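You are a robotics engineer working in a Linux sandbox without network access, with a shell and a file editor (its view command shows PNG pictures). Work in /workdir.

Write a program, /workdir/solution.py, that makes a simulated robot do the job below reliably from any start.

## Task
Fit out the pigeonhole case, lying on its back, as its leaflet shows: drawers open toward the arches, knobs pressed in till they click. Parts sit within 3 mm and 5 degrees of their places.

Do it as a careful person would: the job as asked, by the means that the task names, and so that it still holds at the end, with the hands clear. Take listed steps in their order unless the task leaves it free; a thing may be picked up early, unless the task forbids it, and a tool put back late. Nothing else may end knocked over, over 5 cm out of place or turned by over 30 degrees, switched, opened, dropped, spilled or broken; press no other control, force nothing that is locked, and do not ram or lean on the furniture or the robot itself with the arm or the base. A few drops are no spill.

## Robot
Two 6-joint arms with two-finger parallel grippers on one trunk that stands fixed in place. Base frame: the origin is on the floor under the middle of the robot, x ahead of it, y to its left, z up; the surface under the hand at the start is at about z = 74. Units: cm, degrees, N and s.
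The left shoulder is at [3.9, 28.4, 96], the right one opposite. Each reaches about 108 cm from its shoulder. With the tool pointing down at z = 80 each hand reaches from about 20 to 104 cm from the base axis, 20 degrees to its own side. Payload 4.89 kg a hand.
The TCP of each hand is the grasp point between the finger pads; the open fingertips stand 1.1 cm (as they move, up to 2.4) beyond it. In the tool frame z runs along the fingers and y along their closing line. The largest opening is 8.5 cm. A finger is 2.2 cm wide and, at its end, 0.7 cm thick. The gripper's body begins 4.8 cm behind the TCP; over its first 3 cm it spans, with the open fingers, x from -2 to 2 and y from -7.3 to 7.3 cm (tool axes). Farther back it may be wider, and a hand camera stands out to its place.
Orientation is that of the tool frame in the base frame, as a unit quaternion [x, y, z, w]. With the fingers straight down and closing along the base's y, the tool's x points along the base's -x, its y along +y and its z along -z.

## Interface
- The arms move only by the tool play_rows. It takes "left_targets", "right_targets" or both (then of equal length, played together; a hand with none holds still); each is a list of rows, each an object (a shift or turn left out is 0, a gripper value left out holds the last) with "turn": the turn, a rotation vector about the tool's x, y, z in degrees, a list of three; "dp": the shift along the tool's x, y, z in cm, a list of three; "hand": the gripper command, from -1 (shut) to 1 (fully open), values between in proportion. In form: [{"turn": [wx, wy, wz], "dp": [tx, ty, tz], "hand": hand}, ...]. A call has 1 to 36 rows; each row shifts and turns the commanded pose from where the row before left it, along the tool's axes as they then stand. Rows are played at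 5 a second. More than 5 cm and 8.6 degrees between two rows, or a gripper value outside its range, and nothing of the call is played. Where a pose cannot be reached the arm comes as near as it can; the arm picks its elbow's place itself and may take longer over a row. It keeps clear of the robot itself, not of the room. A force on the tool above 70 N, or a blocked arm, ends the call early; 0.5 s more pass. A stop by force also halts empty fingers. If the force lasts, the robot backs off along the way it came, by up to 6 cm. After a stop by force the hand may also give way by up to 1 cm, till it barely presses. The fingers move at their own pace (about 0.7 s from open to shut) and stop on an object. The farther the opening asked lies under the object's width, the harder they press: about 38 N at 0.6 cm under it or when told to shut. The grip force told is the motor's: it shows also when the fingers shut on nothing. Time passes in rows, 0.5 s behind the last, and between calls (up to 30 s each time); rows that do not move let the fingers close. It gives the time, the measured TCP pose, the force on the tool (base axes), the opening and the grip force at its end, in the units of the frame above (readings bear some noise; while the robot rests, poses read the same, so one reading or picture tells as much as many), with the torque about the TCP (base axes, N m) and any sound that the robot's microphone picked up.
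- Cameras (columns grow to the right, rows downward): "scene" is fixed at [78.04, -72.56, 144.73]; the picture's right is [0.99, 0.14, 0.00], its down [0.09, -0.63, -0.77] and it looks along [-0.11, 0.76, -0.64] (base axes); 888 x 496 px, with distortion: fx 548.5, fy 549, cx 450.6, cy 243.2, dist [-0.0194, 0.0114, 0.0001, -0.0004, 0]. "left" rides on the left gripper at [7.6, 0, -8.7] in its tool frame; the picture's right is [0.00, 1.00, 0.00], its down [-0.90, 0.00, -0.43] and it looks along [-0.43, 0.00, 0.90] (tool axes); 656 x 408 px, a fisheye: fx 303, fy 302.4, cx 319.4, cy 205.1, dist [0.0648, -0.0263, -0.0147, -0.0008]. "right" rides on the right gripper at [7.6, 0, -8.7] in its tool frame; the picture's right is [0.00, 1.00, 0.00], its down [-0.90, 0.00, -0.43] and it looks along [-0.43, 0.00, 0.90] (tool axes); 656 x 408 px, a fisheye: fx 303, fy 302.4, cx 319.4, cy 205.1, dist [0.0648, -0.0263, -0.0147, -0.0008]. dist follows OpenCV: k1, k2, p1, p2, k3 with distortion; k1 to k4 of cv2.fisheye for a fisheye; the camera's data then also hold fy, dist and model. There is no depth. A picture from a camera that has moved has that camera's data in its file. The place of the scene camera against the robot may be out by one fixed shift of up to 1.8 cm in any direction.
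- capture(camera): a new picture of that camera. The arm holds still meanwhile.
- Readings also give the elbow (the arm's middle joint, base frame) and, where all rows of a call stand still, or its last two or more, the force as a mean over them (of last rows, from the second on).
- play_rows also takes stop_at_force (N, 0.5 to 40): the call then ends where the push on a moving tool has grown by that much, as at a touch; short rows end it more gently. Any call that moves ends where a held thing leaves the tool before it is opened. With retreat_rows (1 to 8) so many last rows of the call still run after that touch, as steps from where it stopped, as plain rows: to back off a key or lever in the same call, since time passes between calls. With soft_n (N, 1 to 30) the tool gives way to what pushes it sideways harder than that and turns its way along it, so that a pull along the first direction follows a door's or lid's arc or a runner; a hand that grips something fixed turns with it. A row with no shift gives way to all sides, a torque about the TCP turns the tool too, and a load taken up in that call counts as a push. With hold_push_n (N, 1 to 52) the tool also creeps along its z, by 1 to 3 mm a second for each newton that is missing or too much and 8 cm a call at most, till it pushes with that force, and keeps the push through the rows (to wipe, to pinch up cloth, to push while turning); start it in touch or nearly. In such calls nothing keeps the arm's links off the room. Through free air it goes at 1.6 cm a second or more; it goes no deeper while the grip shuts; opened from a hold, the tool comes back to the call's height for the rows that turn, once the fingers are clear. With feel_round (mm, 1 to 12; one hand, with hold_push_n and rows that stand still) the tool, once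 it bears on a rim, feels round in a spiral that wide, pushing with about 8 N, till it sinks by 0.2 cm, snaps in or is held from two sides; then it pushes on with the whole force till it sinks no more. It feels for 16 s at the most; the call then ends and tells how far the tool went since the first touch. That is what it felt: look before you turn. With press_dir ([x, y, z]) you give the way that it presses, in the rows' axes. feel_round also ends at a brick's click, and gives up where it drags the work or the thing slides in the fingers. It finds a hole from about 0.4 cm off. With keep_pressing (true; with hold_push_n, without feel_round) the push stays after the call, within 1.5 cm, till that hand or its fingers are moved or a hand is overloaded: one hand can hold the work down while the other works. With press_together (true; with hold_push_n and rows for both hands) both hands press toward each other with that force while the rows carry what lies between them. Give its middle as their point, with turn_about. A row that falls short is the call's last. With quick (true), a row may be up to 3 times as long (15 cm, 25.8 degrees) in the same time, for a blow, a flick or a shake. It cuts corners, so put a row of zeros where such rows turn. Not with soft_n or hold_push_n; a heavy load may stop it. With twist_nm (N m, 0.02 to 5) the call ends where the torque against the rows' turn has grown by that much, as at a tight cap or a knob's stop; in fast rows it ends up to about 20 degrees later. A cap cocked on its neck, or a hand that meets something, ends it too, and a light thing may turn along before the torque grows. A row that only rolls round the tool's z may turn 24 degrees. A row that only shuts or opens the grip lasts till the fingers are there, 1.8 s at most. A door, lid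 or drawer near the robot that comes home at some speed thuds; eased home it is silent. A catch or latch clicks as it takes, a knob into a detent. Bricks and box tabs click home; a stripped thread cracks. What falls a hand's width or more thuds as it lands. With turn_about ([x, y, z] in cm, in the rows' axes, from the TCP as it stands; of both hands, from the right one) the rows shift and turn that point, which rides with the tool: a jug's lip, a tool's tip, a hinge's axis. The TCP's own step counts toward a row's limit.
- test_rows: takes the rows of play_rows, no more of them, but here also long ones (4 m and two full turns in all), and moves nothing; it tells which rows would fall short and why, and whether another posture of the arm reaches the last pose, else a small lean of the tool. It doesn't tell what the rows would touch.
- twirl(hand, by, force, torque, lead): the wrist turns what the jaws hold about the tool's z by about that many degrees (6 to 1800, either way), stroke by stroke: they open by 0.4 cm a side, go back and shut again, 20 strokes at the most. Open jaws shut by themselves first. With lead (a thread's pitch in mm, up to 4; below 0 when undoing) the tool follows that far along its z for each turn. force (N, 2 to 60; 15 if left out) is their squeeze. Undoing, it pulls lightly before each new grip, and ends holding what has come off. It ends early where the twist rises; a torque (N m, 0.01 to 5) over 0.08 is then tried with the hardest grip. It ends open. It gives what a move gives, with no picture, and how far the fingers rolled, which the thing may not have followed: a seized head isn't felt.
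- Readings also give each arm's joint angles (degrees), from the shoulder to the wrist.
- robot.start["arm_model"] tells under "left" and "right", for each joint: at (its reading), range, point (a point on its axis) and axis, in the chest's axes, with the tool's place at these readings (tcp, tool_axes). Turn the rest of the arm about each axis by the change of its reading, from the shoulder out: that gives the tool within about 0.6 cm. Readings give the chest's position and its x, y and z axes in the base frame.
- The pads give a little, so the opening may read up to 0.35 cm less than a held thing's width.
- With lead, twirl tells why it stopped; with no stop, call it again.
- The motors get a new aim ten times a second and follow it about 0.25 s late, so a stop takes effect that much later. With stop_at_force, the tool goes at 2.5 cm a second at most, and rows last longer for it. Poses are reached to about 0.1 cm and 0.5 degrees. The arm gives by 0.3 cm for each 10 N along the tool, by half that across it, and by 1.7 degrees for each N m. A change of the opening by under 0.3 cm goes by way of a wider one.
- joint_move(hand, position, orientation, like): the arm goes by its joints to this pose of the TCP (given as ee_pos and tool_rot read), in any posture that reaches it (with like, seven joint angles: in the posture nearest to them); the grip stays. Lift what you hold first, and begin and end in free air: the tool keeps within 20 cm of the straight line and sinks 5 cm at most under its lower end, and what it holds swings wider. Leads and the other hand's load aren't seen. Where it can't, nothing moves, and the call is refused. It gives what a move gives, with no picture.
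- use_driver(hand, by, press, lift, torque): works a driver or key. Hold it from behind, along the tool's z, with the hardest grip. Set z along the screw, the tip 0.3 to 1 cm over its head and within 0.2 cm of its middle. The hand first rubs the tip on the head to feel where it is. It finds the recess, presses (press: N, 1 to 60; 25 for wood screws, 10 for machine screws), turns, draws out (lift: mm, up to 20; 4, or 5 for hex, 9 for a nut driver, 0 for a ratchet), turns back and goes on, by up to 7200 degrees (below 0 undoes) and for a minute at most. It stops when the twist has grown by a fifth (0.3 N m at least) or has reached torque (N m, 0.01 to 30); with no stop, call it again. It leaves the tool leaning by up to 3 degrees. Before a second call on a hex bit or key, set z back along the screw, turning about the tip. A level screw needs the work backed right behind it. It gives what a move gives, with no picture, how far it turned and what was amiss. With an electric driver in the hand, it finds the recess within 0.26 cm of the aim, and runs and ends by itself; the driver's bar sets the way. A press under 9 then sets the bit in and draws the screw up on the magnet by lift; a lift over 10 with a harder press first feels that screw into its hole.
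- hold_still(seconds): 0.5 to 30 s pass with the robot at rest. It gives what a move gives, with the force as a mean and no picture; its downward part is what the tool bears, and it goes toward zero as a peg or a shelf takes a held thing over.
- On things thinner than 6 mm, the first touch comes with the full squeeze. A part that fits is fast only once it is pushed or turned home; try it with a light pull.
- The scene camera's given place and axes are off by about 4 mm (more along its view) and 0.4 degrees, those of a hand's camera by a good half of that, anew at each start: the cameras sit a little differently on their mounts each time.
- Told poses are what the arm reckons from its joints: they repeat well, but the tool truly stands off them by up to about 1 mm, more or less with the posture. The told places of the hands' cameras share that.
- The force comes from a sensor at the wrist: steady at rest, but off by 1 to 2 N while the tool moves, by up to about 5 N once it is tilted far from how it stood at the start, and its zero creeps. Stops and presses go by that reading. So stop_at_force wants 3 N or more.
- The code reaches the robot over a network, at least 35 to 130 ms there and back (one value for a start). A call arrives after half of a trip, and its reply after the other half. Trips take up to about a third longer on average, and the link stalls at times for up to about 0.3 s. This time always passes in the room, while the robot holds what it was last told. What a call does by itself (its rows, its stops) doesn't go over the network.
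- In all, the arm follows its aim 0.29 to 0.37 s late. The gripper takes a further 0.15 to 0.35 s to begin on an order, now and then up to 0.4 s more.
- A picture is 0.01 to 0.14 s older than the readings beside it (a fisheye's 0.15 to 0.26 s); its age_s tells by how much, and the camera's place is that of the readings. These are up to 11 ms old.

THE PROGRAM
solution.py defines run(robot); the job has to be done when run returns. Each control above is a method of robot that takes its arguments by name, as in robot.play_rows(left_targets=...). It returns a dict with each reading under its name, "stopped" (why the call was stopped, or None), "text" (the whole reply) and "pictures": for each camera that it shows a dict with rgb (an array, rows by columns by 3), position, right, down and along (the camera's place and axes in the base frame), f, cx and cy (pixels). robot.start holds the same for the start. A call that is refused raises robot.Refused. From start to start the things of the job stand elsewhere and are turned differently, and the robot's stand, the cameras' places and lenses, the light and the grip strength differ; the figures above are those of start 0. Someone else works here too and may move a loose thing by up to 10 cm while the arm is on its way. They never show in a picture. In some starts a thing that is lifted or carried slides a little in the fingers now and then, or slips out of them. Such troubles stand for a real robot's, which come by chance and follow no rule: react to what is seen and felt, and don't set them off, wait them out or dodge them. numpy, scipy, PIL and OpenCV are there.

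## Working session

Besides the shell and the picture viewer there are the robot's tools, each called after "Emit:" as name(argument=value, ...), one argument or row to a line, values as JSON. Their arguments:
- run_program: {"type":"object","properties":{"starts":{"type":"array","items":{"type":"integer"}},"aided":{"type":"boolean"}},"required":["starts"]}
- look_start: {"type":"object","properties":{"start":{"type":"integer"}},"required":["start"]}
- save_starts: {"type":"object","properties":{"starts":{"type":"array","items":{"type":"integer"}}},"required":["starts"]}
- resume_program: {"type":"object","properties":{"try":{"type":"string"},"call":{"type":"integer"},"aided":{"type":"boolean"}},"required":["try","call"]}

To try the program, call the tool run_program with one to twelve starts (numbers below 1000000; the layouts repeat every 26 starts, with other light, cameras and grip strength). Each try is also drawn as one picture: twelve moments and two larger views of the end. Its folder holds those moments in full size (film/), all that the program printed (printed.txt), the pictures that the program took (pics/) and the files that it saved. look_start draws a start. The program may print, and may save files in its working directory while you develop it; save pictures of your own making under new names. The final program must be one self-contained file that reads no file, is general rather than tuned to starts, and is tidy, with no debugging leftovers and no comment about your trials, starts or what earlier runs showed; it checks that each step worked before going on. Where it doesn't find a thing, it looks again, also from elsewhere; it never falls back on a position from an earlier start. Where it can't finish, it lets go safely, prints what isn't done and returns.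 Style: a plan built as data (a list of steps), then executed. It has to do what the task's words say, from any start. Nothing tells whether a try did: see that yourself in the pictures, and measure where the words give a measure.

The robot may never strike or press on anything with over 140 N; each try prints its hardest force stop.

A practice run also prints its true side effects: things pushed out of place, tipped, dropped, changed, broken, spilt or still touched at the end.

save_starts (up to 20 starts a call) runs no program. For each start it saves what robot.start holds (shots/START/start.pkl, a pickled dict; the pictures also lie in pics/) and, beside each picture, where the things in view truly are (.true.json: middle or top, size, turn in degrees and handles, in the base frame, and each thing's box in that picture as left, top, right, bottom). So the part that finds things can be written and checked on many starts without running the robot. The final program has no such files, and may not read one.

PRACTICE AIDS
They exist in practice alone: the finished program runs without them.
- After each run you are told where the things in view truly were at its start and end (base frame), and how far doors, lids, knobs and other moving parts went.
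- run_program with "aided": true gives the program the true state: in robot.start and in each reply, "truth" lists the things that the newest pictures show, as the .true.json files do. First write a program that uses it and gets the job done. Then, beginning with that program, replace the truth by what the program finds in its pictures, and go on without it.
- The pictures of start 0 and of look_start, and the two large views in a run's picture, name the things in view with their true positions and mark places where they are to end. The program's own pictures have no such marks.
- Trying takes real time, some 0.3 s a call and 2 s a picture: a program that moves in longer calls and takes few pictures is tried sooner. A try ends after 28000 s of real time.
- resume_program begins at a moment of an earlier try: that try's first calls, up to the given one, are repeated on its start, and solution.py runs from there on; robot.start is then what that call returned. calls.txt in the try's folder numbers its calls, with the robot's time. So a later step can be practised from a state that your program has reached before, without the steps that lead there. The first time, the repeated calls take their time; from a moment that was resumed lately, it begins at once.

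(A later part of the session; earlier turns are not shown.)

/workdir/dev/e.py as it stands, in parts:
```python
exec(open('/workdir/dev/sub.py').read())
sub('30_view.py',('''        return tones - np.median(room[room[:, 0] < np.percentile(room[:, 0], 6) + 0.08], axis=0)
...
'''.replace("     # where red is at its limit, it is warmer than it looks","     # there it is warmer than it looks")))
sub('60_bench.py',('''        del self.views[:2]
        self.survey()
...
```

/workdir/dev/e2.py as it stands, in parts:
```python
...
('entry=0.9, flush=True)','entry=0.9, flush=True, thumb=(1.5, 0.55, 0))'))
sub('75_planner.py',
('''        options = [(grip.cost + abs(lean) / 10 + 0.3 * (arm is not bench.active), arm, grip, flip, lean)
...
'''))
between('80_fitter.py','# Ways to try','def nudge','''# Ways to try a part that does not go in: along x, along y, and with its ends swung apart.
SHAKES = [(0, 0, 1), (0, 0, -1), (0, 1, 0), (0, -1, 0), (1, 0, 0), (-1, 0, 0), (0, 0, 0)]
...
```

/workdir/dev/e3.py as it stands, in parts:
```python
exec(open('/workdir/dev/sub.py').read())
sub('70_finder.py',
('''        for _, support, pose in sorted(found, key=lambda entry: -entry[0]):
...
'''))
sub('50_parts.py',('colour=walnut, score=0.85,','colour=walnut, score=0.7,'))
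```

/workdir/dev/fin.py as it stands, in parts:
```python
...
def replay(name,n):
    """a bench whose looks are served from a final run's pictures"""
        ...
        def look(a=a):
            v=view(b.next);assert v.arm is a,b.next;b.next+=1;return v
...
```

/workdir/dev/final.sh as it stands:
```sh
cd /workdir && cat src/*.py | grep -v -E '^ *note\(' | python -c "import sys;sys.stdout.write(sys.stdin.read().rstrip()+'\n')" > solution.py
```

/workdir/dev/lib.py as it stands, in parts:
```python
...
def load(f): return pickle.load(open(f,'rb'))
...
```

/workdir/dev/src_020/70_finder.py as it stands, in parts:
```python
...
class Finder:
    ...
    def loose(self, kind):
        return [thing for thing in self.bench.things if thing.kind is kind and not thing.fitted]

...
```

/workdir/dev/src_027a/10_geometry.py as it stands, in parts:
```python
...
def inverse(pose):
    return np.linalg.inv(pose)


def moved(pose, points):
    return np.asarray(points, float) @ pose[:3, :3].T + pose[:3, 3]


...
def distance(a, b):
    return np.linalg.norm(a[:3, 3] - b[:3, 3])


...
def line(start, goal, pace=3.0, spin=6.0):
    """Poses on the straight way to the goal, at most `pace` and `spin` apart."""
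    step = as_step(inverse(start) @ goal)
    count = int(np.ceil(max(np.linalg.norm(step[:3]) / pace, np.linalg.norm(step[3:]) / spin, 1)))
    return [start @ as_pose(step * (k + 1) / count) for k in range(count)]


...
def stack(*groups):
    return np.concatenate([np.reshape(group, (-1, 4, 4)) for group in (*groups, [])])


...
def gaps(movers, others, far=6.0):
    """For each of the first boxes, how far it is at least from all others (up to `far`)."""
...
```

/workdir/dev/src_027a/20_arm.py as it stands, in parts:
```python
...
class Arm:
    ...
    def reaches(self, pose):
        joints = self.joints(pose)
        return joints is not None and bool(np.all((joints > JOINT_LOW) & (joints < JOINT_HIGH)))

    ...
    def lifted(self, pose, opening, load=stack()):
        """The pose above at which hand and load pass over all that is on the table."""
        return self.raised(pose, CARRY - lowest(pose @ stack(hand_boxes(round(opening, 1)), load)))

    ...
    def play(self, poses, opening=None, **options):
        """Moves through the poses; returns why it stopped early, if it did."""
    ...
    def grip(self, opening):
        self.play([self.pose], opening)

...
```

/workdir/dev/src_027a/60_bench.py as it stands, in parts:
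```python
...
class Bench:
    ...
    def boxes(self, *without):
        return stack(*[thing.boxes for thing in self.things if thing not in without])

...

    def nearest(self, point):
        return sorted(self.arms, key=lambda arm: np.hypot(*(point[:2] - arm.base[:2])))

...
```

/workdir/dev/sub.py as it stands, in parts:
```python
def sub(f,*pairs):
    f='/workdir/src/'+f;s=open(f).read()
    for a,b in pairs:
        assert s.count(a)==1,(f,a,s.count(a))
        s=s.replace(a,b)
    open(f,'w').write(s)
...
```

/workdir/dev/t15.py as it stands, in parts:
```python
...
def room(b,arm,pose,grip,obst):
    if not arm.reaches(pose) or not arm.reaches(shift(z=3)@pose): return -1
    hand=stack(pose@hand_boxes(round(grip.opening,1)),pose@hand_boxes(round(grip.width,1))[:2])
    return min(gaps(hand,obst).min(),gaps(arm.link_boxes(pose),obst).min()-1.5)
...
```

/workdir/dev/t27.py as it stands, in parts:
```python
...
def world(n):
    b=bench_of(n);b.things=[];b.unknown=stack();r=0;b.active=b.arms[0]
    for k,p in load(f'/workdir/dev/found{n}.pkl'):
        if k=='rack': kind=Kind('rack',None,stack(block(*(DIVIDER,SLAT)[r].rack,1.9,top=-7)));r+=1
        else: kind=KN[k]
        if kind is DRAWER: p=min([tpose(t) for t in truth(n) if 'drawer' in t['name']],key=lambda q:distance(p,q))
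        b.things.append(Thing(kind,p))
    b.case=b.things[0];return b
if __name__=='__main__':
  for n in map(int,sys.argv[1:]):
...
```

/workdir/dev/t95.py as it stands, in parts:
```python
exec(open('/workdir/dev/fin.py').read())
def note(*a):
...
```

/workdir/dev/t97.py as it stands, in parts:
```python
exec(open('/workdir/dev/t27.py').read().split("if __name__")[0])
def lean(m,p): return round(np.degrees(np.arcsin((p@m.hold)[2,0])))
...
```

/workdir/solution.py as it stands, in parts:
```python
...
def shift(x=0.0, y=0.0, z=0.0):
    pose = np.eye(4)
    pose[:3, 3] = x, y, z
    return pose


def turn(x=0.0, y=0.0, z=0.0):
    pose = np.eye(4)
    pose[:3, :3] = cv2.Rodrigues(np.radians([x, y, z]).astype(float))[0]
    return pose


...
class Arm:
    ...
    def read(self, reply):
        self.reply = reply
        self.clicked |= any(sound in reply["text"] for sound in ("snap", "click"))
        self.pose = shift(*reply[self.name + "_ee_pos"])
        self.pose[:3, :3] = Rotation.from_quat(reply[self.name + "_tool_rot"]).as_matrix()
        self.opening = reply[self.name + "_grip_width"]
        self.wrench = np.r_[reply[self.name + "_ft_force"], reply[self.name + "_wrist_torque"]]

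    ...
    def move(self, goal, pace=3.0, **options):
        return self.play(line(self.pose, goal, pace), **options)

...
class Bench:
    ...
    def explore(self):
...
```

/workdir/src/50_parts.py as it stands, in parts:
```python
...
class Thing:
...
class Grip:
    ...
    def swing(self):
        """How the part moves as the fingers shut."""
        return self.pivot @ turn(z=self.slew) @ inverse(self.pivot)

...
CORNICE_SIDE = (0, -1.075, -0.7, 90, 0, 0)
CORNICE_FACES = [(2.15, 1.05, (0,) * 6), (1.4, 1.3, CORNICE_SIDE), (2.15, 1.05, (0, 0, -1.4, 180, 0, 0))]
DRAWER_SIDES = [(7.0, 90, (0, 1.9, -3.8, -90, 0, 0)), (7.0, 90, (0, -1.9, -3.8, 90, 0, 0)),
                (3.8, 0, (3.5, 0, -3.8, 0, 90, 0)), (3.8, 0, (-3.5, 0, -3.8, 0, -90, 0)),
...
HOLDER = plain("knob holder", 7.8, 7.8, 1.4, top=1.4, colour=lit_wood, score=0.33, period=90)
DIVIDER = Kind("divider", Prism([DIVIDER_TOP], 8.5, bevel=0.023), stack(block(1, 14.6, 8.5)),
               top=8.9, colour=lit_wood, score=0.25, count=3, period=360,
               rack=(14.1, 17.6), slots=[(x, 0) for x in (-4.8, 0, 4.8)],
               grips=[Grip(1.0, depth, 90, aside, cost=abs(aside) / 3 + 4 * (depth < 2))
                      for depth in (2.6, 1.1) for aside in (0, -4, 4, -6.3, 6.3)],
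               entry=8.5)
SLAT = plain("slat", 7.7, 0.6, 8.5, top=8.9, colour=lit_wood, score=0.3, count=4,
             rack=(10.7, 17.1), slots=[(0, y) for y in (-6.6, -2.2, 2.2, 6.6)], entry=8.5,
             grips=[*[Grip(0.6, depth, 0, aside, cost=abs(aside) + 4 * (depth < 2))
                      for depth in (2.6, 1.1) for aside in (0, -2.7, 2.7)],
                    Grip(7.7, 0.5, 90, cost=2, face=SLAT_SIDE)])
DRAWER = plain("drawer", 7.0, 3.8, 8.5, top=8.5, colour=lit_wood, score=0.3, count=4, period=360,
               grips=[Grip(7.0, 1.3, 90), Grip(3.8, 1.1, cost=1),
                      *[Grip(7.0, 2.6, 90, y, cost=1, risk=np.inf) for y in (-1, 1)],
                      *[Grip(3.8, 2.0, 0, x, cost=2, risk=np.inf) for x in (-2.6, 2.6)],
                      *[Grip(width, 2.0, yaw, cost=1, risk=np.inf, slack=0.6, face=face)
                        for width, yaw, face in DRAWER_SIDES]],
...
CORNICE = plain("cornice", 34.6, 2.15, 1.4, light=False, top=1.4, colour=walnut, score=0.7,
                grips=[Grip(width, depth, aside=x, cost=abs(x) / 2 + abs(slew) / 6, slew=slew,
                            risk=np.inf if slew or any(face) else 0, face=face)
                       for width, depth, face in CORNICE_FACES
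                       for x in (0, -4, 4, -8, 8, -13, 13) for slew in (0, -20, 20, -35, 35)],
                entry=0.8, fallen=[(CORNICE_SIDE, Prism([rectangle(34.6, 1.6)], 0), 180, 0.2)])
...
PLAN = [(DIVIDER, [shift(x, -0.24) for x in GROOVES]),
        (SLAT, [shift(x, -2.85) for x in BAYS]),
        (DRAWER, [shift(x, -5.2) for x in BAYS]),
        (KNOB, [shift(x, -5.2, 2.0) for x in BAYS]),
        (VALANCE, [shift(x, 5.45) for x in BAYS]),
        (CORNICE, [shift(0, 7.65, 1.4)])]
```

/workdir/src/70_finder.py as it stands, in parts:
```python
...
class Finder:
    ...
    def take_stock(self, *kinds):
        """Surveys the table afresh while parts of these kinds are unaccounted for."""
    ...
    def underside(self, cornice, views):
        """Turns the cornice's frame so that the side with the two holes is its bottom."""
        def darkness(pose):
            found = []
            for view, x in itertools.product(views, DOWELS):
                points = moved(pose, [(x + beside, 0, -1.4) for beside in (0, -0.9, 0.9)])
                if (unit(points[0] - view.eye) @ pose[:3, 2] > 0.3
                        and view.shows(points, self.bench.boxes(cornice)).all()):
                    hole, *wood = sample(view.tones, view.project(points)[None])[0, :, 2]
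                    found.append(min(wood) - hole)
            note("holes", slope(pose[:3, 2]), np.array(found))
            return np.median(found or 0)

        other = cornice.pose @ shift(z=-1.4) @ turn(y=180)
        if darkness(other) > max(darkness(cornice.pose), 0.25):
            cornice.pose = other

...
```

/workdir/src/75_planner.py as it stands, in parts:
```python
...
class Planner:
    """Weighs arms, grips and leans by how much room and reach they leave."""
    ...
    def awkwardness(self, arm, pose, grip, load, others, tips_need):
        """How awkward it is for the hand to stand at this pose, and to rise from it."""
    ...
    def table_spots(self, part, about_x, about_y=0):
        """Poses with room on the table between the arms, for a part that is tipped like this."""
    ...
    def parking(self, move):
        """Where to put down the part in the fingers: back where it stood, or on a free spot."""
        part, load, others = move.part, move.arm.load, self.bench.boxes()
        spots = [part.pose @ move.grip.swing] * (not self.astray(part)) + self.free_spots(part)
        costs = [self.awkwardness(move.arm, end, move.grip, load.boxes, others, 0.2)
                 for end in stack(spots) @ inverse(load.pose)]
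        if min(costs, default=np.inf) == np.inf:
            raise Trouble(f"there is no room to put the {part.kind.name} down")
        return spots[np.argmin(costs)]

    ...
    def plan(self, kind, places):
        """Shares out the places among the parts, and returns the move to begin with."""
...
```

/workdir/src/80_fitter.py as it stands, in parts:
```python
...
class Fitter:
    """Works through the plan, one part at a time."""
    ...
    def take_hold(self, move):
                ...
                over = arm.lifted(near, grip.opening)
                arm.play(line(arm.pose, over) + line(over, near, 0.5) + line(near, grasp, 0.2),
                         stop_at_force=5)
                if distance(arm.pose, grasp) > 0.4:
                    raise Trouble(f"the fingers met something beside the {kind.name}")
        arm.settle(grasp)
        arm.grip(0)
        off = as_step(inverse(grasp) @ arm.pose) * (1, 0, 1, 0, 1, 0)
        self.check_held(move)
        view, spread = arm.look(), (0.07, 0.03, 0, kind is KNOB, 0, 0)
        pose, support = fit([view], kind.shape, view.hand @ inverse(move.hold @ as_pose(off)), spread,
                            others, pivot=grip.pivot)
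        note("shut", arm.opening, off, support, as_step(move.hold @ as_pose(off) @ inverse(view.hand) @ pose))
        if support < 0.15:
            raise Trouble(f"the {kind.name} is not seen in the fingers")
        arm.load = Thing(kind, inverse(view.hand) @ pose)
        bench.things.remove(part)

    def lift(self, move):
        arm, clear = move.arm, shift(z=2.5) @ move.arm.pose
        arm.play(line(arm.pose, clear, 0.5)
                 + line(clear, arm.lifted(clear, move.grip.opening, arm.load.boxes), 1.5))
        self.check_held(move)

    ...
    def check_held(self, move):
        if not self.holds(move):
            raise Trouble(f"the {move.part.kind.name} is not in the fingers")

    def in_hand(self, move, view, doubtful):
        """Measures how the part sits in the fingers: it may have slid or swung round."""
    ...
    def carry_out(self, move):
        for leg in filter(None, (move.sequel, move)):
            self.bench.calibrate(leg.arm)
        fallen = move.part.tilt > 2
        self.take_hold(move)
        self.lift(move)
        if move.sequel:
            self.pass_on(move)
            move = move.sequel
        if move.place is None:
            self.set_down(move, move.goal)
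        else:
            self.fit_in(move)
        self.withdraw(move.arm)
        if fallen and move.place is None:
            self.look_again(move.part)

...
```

View /workdir/pics/a.png

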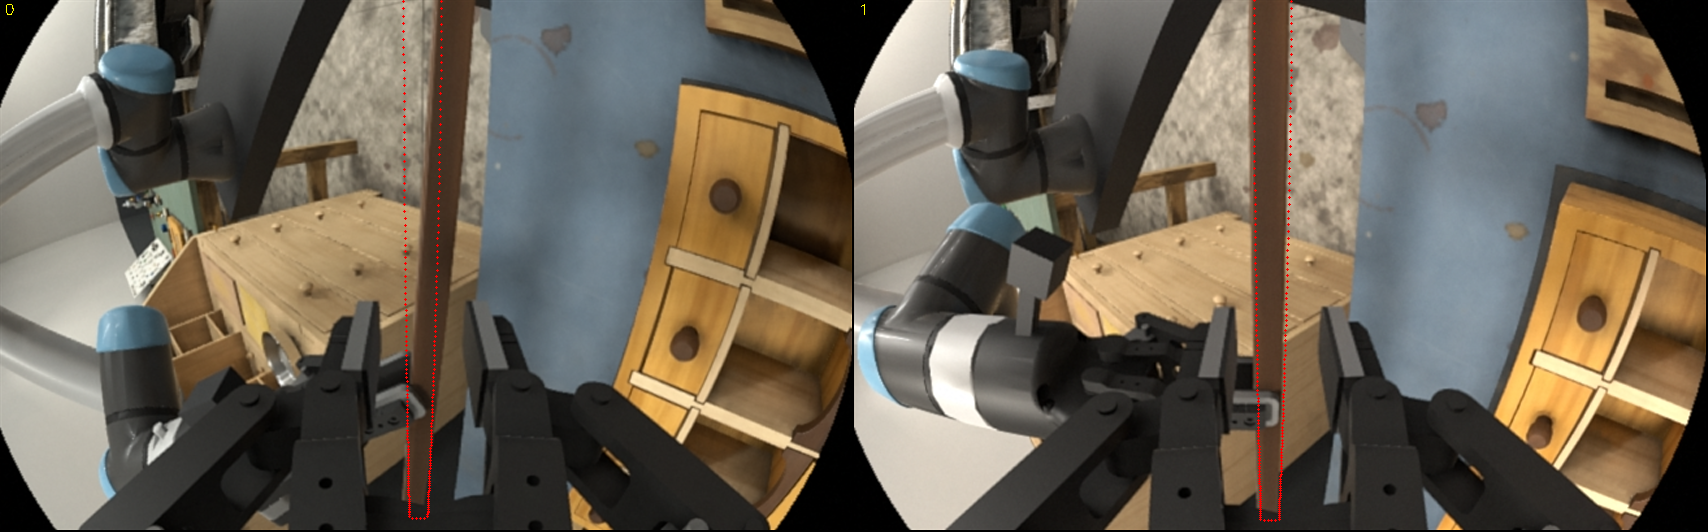

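```bash
cd /workdir && export OMP_NUM_THREADS=1 && python - <<'EOF'
exec(open('/workdir/dev/sub.py').read())
sub('80_fitter.py',("""        self.check_held(move)
        part.pose, bench.active = move.arm.pose""","""        self.check_held(move)
        self.in_hand(move, move.arm.look(), True)
        part.pose, bench.active = move.arm.pose"""),
("""        fallen = move.part.tilt > 2
""","""        # A fallen part may settle when let go; but the cornice on its side hides which way it faces.
        unsure = move.part.tilt > 2 and not (move.sequel and move.part.tilt > 135)
"""),
("        if fallen and move.place is None:","        if unsure and move.place is None:"))
sub('75_planner.py',("""        costs = [self.awkwardness(move.arm, end""","""        if part.kind is CORNICE:
            spots += self.table_spots(part, 90) + self.table_spots(part, 180)
        costs = [self.awkwardness(move.arm, end"""))
sub('50_parts.py',("""CORNICE_FACES = [(2.15, 1.05, (0,) * 6), (1.4, 1.3, CORNICE_SIDE), (2.15, 1.05, (0, 0, -1.4, 180, 0, 0))]
""","""CORNICE_BACK = (0, 0, -1.4, 180, 0, 0)
CORNICE_FACES = [(2.15, 1.05, (0,) * 6), (1.4, 1.3, CORNICE_SIDE), (2.15, 1.05, CORNICE_BACK)]
"""))
sub('70_finder.py',("other = cornice.pose @ shift(z=-1.4) @ turn(y=180)","other = cornice.pose @ shift(z=-CORNICE.height) @ turn(y=180)"),("(x + beside, 0, -1.4) for beside in (0, -0.9, 0.9)]","(x + dx, 0, -CORNICE.height) for dx in (0, -0.9, 0.9)]"))
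EOF
sh dev/final.sh; python dev/unused.py; awk 'length>104{print FILENAME": "FNR": "length}' solution.py; python -m py_compile solution.py; wc -l solution.py
cat > dev/t99.py <<'EOF'
exec(open('/workdir/dev/fin.py').read())
L=[]
def note(*a):
    if a[0]=='holes' and len(a[2]): L.append(f'holes {np.median(a[2]):.2f}')
    if a[0]=='cand' and a[1]=='cornice': L.append(f'({a[3]/.7+a[4]:.2f} s{a[4]:.2f} t{a[6]:.0f})')
for n in map(int,sys.argv[1:]):
    L.clear()
    try:
        b=replay(f'026_start{n}',n);b.explore();f=Fitter(b);f.finder.take_stock(DIVIDER, SLAT, DRAWER, HOLDER, CORNICE)
        print(n,b.loose(CORNICE)[0].tilt,*L,flush=True)
    except Exception as e: print(n,'EXC',repr(e),*L,flush=True)
EOF
(timeout 200 python dev/t99.py 78 79 80 82 83 > /tmp/a.txt 2>&1 &  timeout 200 python dev/t99.py 84 85 86 88 89 > /tmp/b.txt 2>&1; wait); cat /tmp/a.txt /tmp/b.txt; grep -h -E "cand cornice|holes" runs/029_start9[0-3]/notes.txt runs/028*/notes.txt | awk '{$1=$2=""; print}' | cut -c1-90 | head -40
```

```text
unused top run
table_top {'green', 'light'}
orange {'light'}
lit_wood {'green'}
paper {'green'}
2035 solution.py
78 EXC AssertionError(9)
79 0.0 (2.50 s1.00 t0) (1.83 s0.75 t88) holes -0.04
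80 0.0 (2.63 s0.97 t0) (1.54 s0.50 t0) (1.90 s0.86 t89) holes -0.03
82 0.0 (2.38 s0.90 t0) (1.79 s0.74 t91) (1.82 s0.80 t90) holes -0.03
83 0.0 (2.68 s0.91 t0) (1.85 s0.76 t87) holes -0.02
84 0.0 (2.93 s0.99 t0) (2.65 s0.88 t0) (2.07 s0.72 t0) (1.99 s0.67 t0) (1.92 s0.69 t0) (1.61 s0.53 t0) (1.83 s0.66 t84) (1.68 s0.60 t85) (1.50 s0.46 t90) (1.57 s0.56 t85) (1.50 s0.50 t90) (1.49 s0.49 t90) holes -0.04
85 0.0 (2.95 s0.98 t0) (2.57 s0.89 t0) (2.51 s0.86 t0) (1.94 s0.74 t90) (1.71 s0.69 t90) holes -0.03
86 0.0 (2.63 s1.00 t0) (1.51 s0.48 t0) (2.07 s0.97 t90) (1.56 s0.55 t90) holes -0.03
88 0.0 (3.30 s0.96 t0) (2.09 s0.80 t92) (1.55 s0.55 t89) holes -0.03
89 EXC AssertionError(9)
  v26 cand cornice 5 1.08 0.94 [105.60 -21.51 75.40] 0.00
  v26 cand cornice 1 0.84 1.00 [74.91 15.81 75.07] 90.00
  v26 holes 180.00 [-0.03 -0.03 -0.03 -0.02 -0.07 -0.03 -0.07 -0.03 -0.02 -0.03 -0.04 -0.0
  v26 holes 0.00 []
  v21 cand cornice 5 1.43 0.91 [53.38 -78.62 75.40] 0.00
  v21 cand cornice 5 0.73 0.57 [46.71 9.22 75.40] 0.00
  v21 cand cornice 4 0.72 0.54 [48.32 9.22 75.40] 0.00
  v21 cand cornice 5 0.73 0.51 [63.77 9.59 75.05] 90.13
  v21 cand cornice 5 0.72 0.53 [69.33 9.59 75.09] 89.93
  v21 cand cornice 5 0.72 0.56 [46.76 9.56 75.05] 90.34
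  v21 cand cornice 4 0.71 0.55 [50.54 9.55 75.08] 90.17
  v21 cand cornice 5 0.71 0.61 [52.88 -77.80 75.03] 86.61
  v21 holes 180.00 [-0.04 -0.03 -0.03 -0.04 -0.03 -0.03 -0.03 -0.03 -0.02 -0.04 -0.06]
  v21 holes 0.00 []
  v27 cand cornice 5 1.10 0.99 [96.14 -24.08 75.40] 0.00
  v27 cand cornice 5 0.98 0.90 [94.74 -25.36 75.40] 0.00
  v27 cand cornice 5 0.80 0.81 [89.66 -30.05 75.40] 0.00
  v27 cand cornice 5 0.80 0.77 [95.59 -23.36 74.92] 88.31
  v27 cand cornice 4 0.70 0.51 [40.62 32.78 75.13] 90.38
  v27 holes 180.00 [-0.05 -0.02 -0.03 -0.04 -0.03 -0.04 -0.02 -0.02 -0.08 -0.06 -0.01 -0.0
  v27 holes 0.00 []
  v157 cand cornice 4 1.40 0.34 [51.67 -1.63 75.40] 0.00
  v157 cand cornice 4 1.36 0.94 [50.98 -1.71 75.13] 87.56
  v157 holes 92.44 []
  v157 holes 87.56 []
  v167 cand cornice 4 1.78 0.91 [52.28 -1.04 75.40] 0.00
  v167 cand cornice 4 0.97 0.64 [52.00 -1.34 74.58] 87.00
  v167 holes 180.00 [0.41 0.50 1.43 1.13 1.22 1.33]
  v167 holes 0.00 []
  v177 cand cornice 4 1.39 0.44 [60.01 -10.21 75.40] 0.00
  v177 cand cornice 4 1.45 0.95 [59.31 -10.32 75.16] 88.02
  v177 holes 91.98 []
  v177 holes 88.02 []
  v187 cand cornice 4 1.83 0.97 [49.34 1.95 75.40] 0.00
  v187 cand cornice 4 0.96 0.63 [49.04 1.67 74.60] 85.81
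  v187 holes 180.00 [0.87 0.39 1.38 0.95 1.52 1.12]
  v187 holes 0.00 []
  v197 cand cornice 4 1.40 0.30 [60.62 -10.75 75.40] 0.00
  v197 cand cornice 4 1.42 0.94 [59.82 -10.91 75.16] 88.15
  v197 holes 91.85 []
```

```bash
cd /workdir && export OMP_NUM_THREADS=1 && python - <<'EOF'
exec(open('/workdir/dev/sub.py').read())
sub('60_bench.py',("""    def nearest(self, point):""","""    def inland(self, arm, pose):
        \"\"\"The pose with the load drawn in from the table's edges, as far as there is room.\"\"\"
        x, y, _ = moved(inverse(self.table), (pose @ arm.load.pose)[:3, 3])
        way = self.table[:3, :2] @ (np.clip(x, 15, self.length - 15) - x, max(15 - y, 0))
        around = stack(self.room, self.boxes(), *[one.parked for one in self.arms if one is not arm])
        for step in line(pose, shift(*way) @ pose, 1.0):
            top = arm.lifted(step, arm.opening, arm.load.boxes)
            if not (arm.reaches(step) and arm.reaches(top)) or np.hypot(*(top - step)[:2, 3]) > 0.1:
                break
            movers = [stack(arm.boxes(one, arm.opening), one @ arm.load.boxes)
                      for one in (step, *line(step, top))]
            if gaps(stack(*movers), around).min() < 1.2:
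                break
            pose = step
        return pose

    def nearest(self, point):"""))
sub('80_fitter.py',("""        arm, clear = move.arm, shift(z=2.5) @ move.arm.pose
        arm.play(line(arm.pose, clear, 0.5)
                 + line(clear, arm.lifted(clear, move.grip.opening, arm.load.boxes), 1.5))
""","""        \"\"\"Raises the part to carrying height, but not right by the table's edge.\"\"\"
        arm, clear = move.arm, shift(z=2.5) @ move.arm.pose
        inner = clear if move.part.kind.rack else self.bench.inland(arm, clear)
        poses = line(arm.pose, clear, 0.5) + line(clear, inner, 1.5) * (distance(clear, inner) > 0.1)
        arm.play(poses + line(inner, arm.lifted(inner, move.grip.opening, arm.load.boxes), 1.5))
"""))
EOF
cat > dev/t100.py <<'EOF'
exec(open('/workdir/dev/t27.py').read().split("if __name__")[0])
for n in map(int,sys.argv[1:]):
    b=world(n);P=Planner(b);o=f'{n}:';T=0
    edge=lambda p:(lambda x,y,_:round(min(x,b.length-x,y)))(*moved(inverse(b.table),p[:3,3]))
    for kind,places in PLAN:
        places=list(places)
        if not kind.rack: o+=' '+kind.name[:3].upper()
        for leg in range(9):
            if not b.loose(kind): break
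            m=P.plan(kind,places);b.things.remove(m.part)
            if not kind.rack:
                a=m.arm;a.opening=m.grip.width;a.load=Thing(kind,inverse(m.hold));t=time.time()
                c=shift(z=2.5)@m.part.pose@m.grip.swing@m.hold;i=b.inland(a,c);T=max(T,time.time()-t)
                if edge(c@a.load.pose)<15: o+=f' {edge(c@a.load.pose)}>{edge(i@a.load.pose)}'
                a.load=None
            b.things.append(Thing(kind,m.goal,m.place is not None));b.active=m.arm
            places=[p for p in places if p is not m.place]
    print(o,f'{T:.2f}s',flush=True)
EOF
(timeout 150 python dev/t100.py 0 1 2 3 4 5 15 > /tmp/a.txt 2>&1 &  timeout 150 python dev/t100.py 6 7 8 9 10 11 > /tmp/b.txt 2>&1; wait); cat /tmp/a.txt /tmp/b.txt
```

```text
0: DRA 6>11 6>13 5>5 8>14 KNO 3>11 VAL 10>12 4>13 14>14 7>12 COR 0.04s
1: DRA 6>10 12>13 4>14 KNO 13>14 10>13 VAL 11>12 4>10 11>11 13>14 COR 0.03s
2: DRA 8>13 7>8 9>9 KNO 11>15 6>6 VAL 6>11 13>15 14>15 7>7 7>15 COR 7>12 0.02s
3: DRA 9>15 5>15 5>7 10>13 KNO 8>15 3>14 VAL 5>12 12>15 13>15 12>12 11>15 COR 0.03s
4: DRA 12>15 8>14 5>14 3>15 KNO 11>15 12>15 11>15 VAL 9>10 5>15 6>15 13>15 COR 0.02s
5: DRA 8>13 4>11 6>13 9>12 KNO 4>9 11>15 VAL 12>13 COR 0.02s
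15: DRA 10>15 5>10 9>14 7>14 KNO 5>12 6>12 6>12 VAL 12>15 13>14 6>15 7>15 COR 7>11 0.02s
6: DRA 9>13 10>11 7>13 KNO 12>12 11>12 VAL 8>9 9>9 9>9 COR 0.02s
7: DRA 12>14 6>11 7>14 KNO 4>12 VAL 6>7 5>9 13>13 8>15 COR 0.02s
8: DRA 13>15 9>14 8>14 13>15 KNO 5>6 4>14 10>15 VAL 6>15 5>15 13>15 13>13 COR 7>14 0.03s
9: DRA 3>6 5>12 12>13 9>14 KNO 9>11 5>11 5>12 3>4 VAL 10>12 11>11 7>7 7>13 7>13 COR 7>11 0.02s
10: DRA 13>14 4>13 10>14 4>13 KNO 12>13 10>11 VAL 5>8 10>10 12>12 8>15 COR 0.02s
11: DRA 8>9 11>12 9>15 6>13 KNO 4>15 4>15 2>15 VAL 9>15 11>15 5>15 4>4 COR 11>15 0.03s
```

```bash
cd /workdir && sh dev/final.sh; python dev/unused.py | head -1; awk 'length>104{print FILENAME": "FNR": "length}' solution.py; python -m py_compile solution.py; grep -c "note(" solution.py; cp solution.py dev/final_030.py; cp -r src dev/src_030
```

```text
unused top run
0
```

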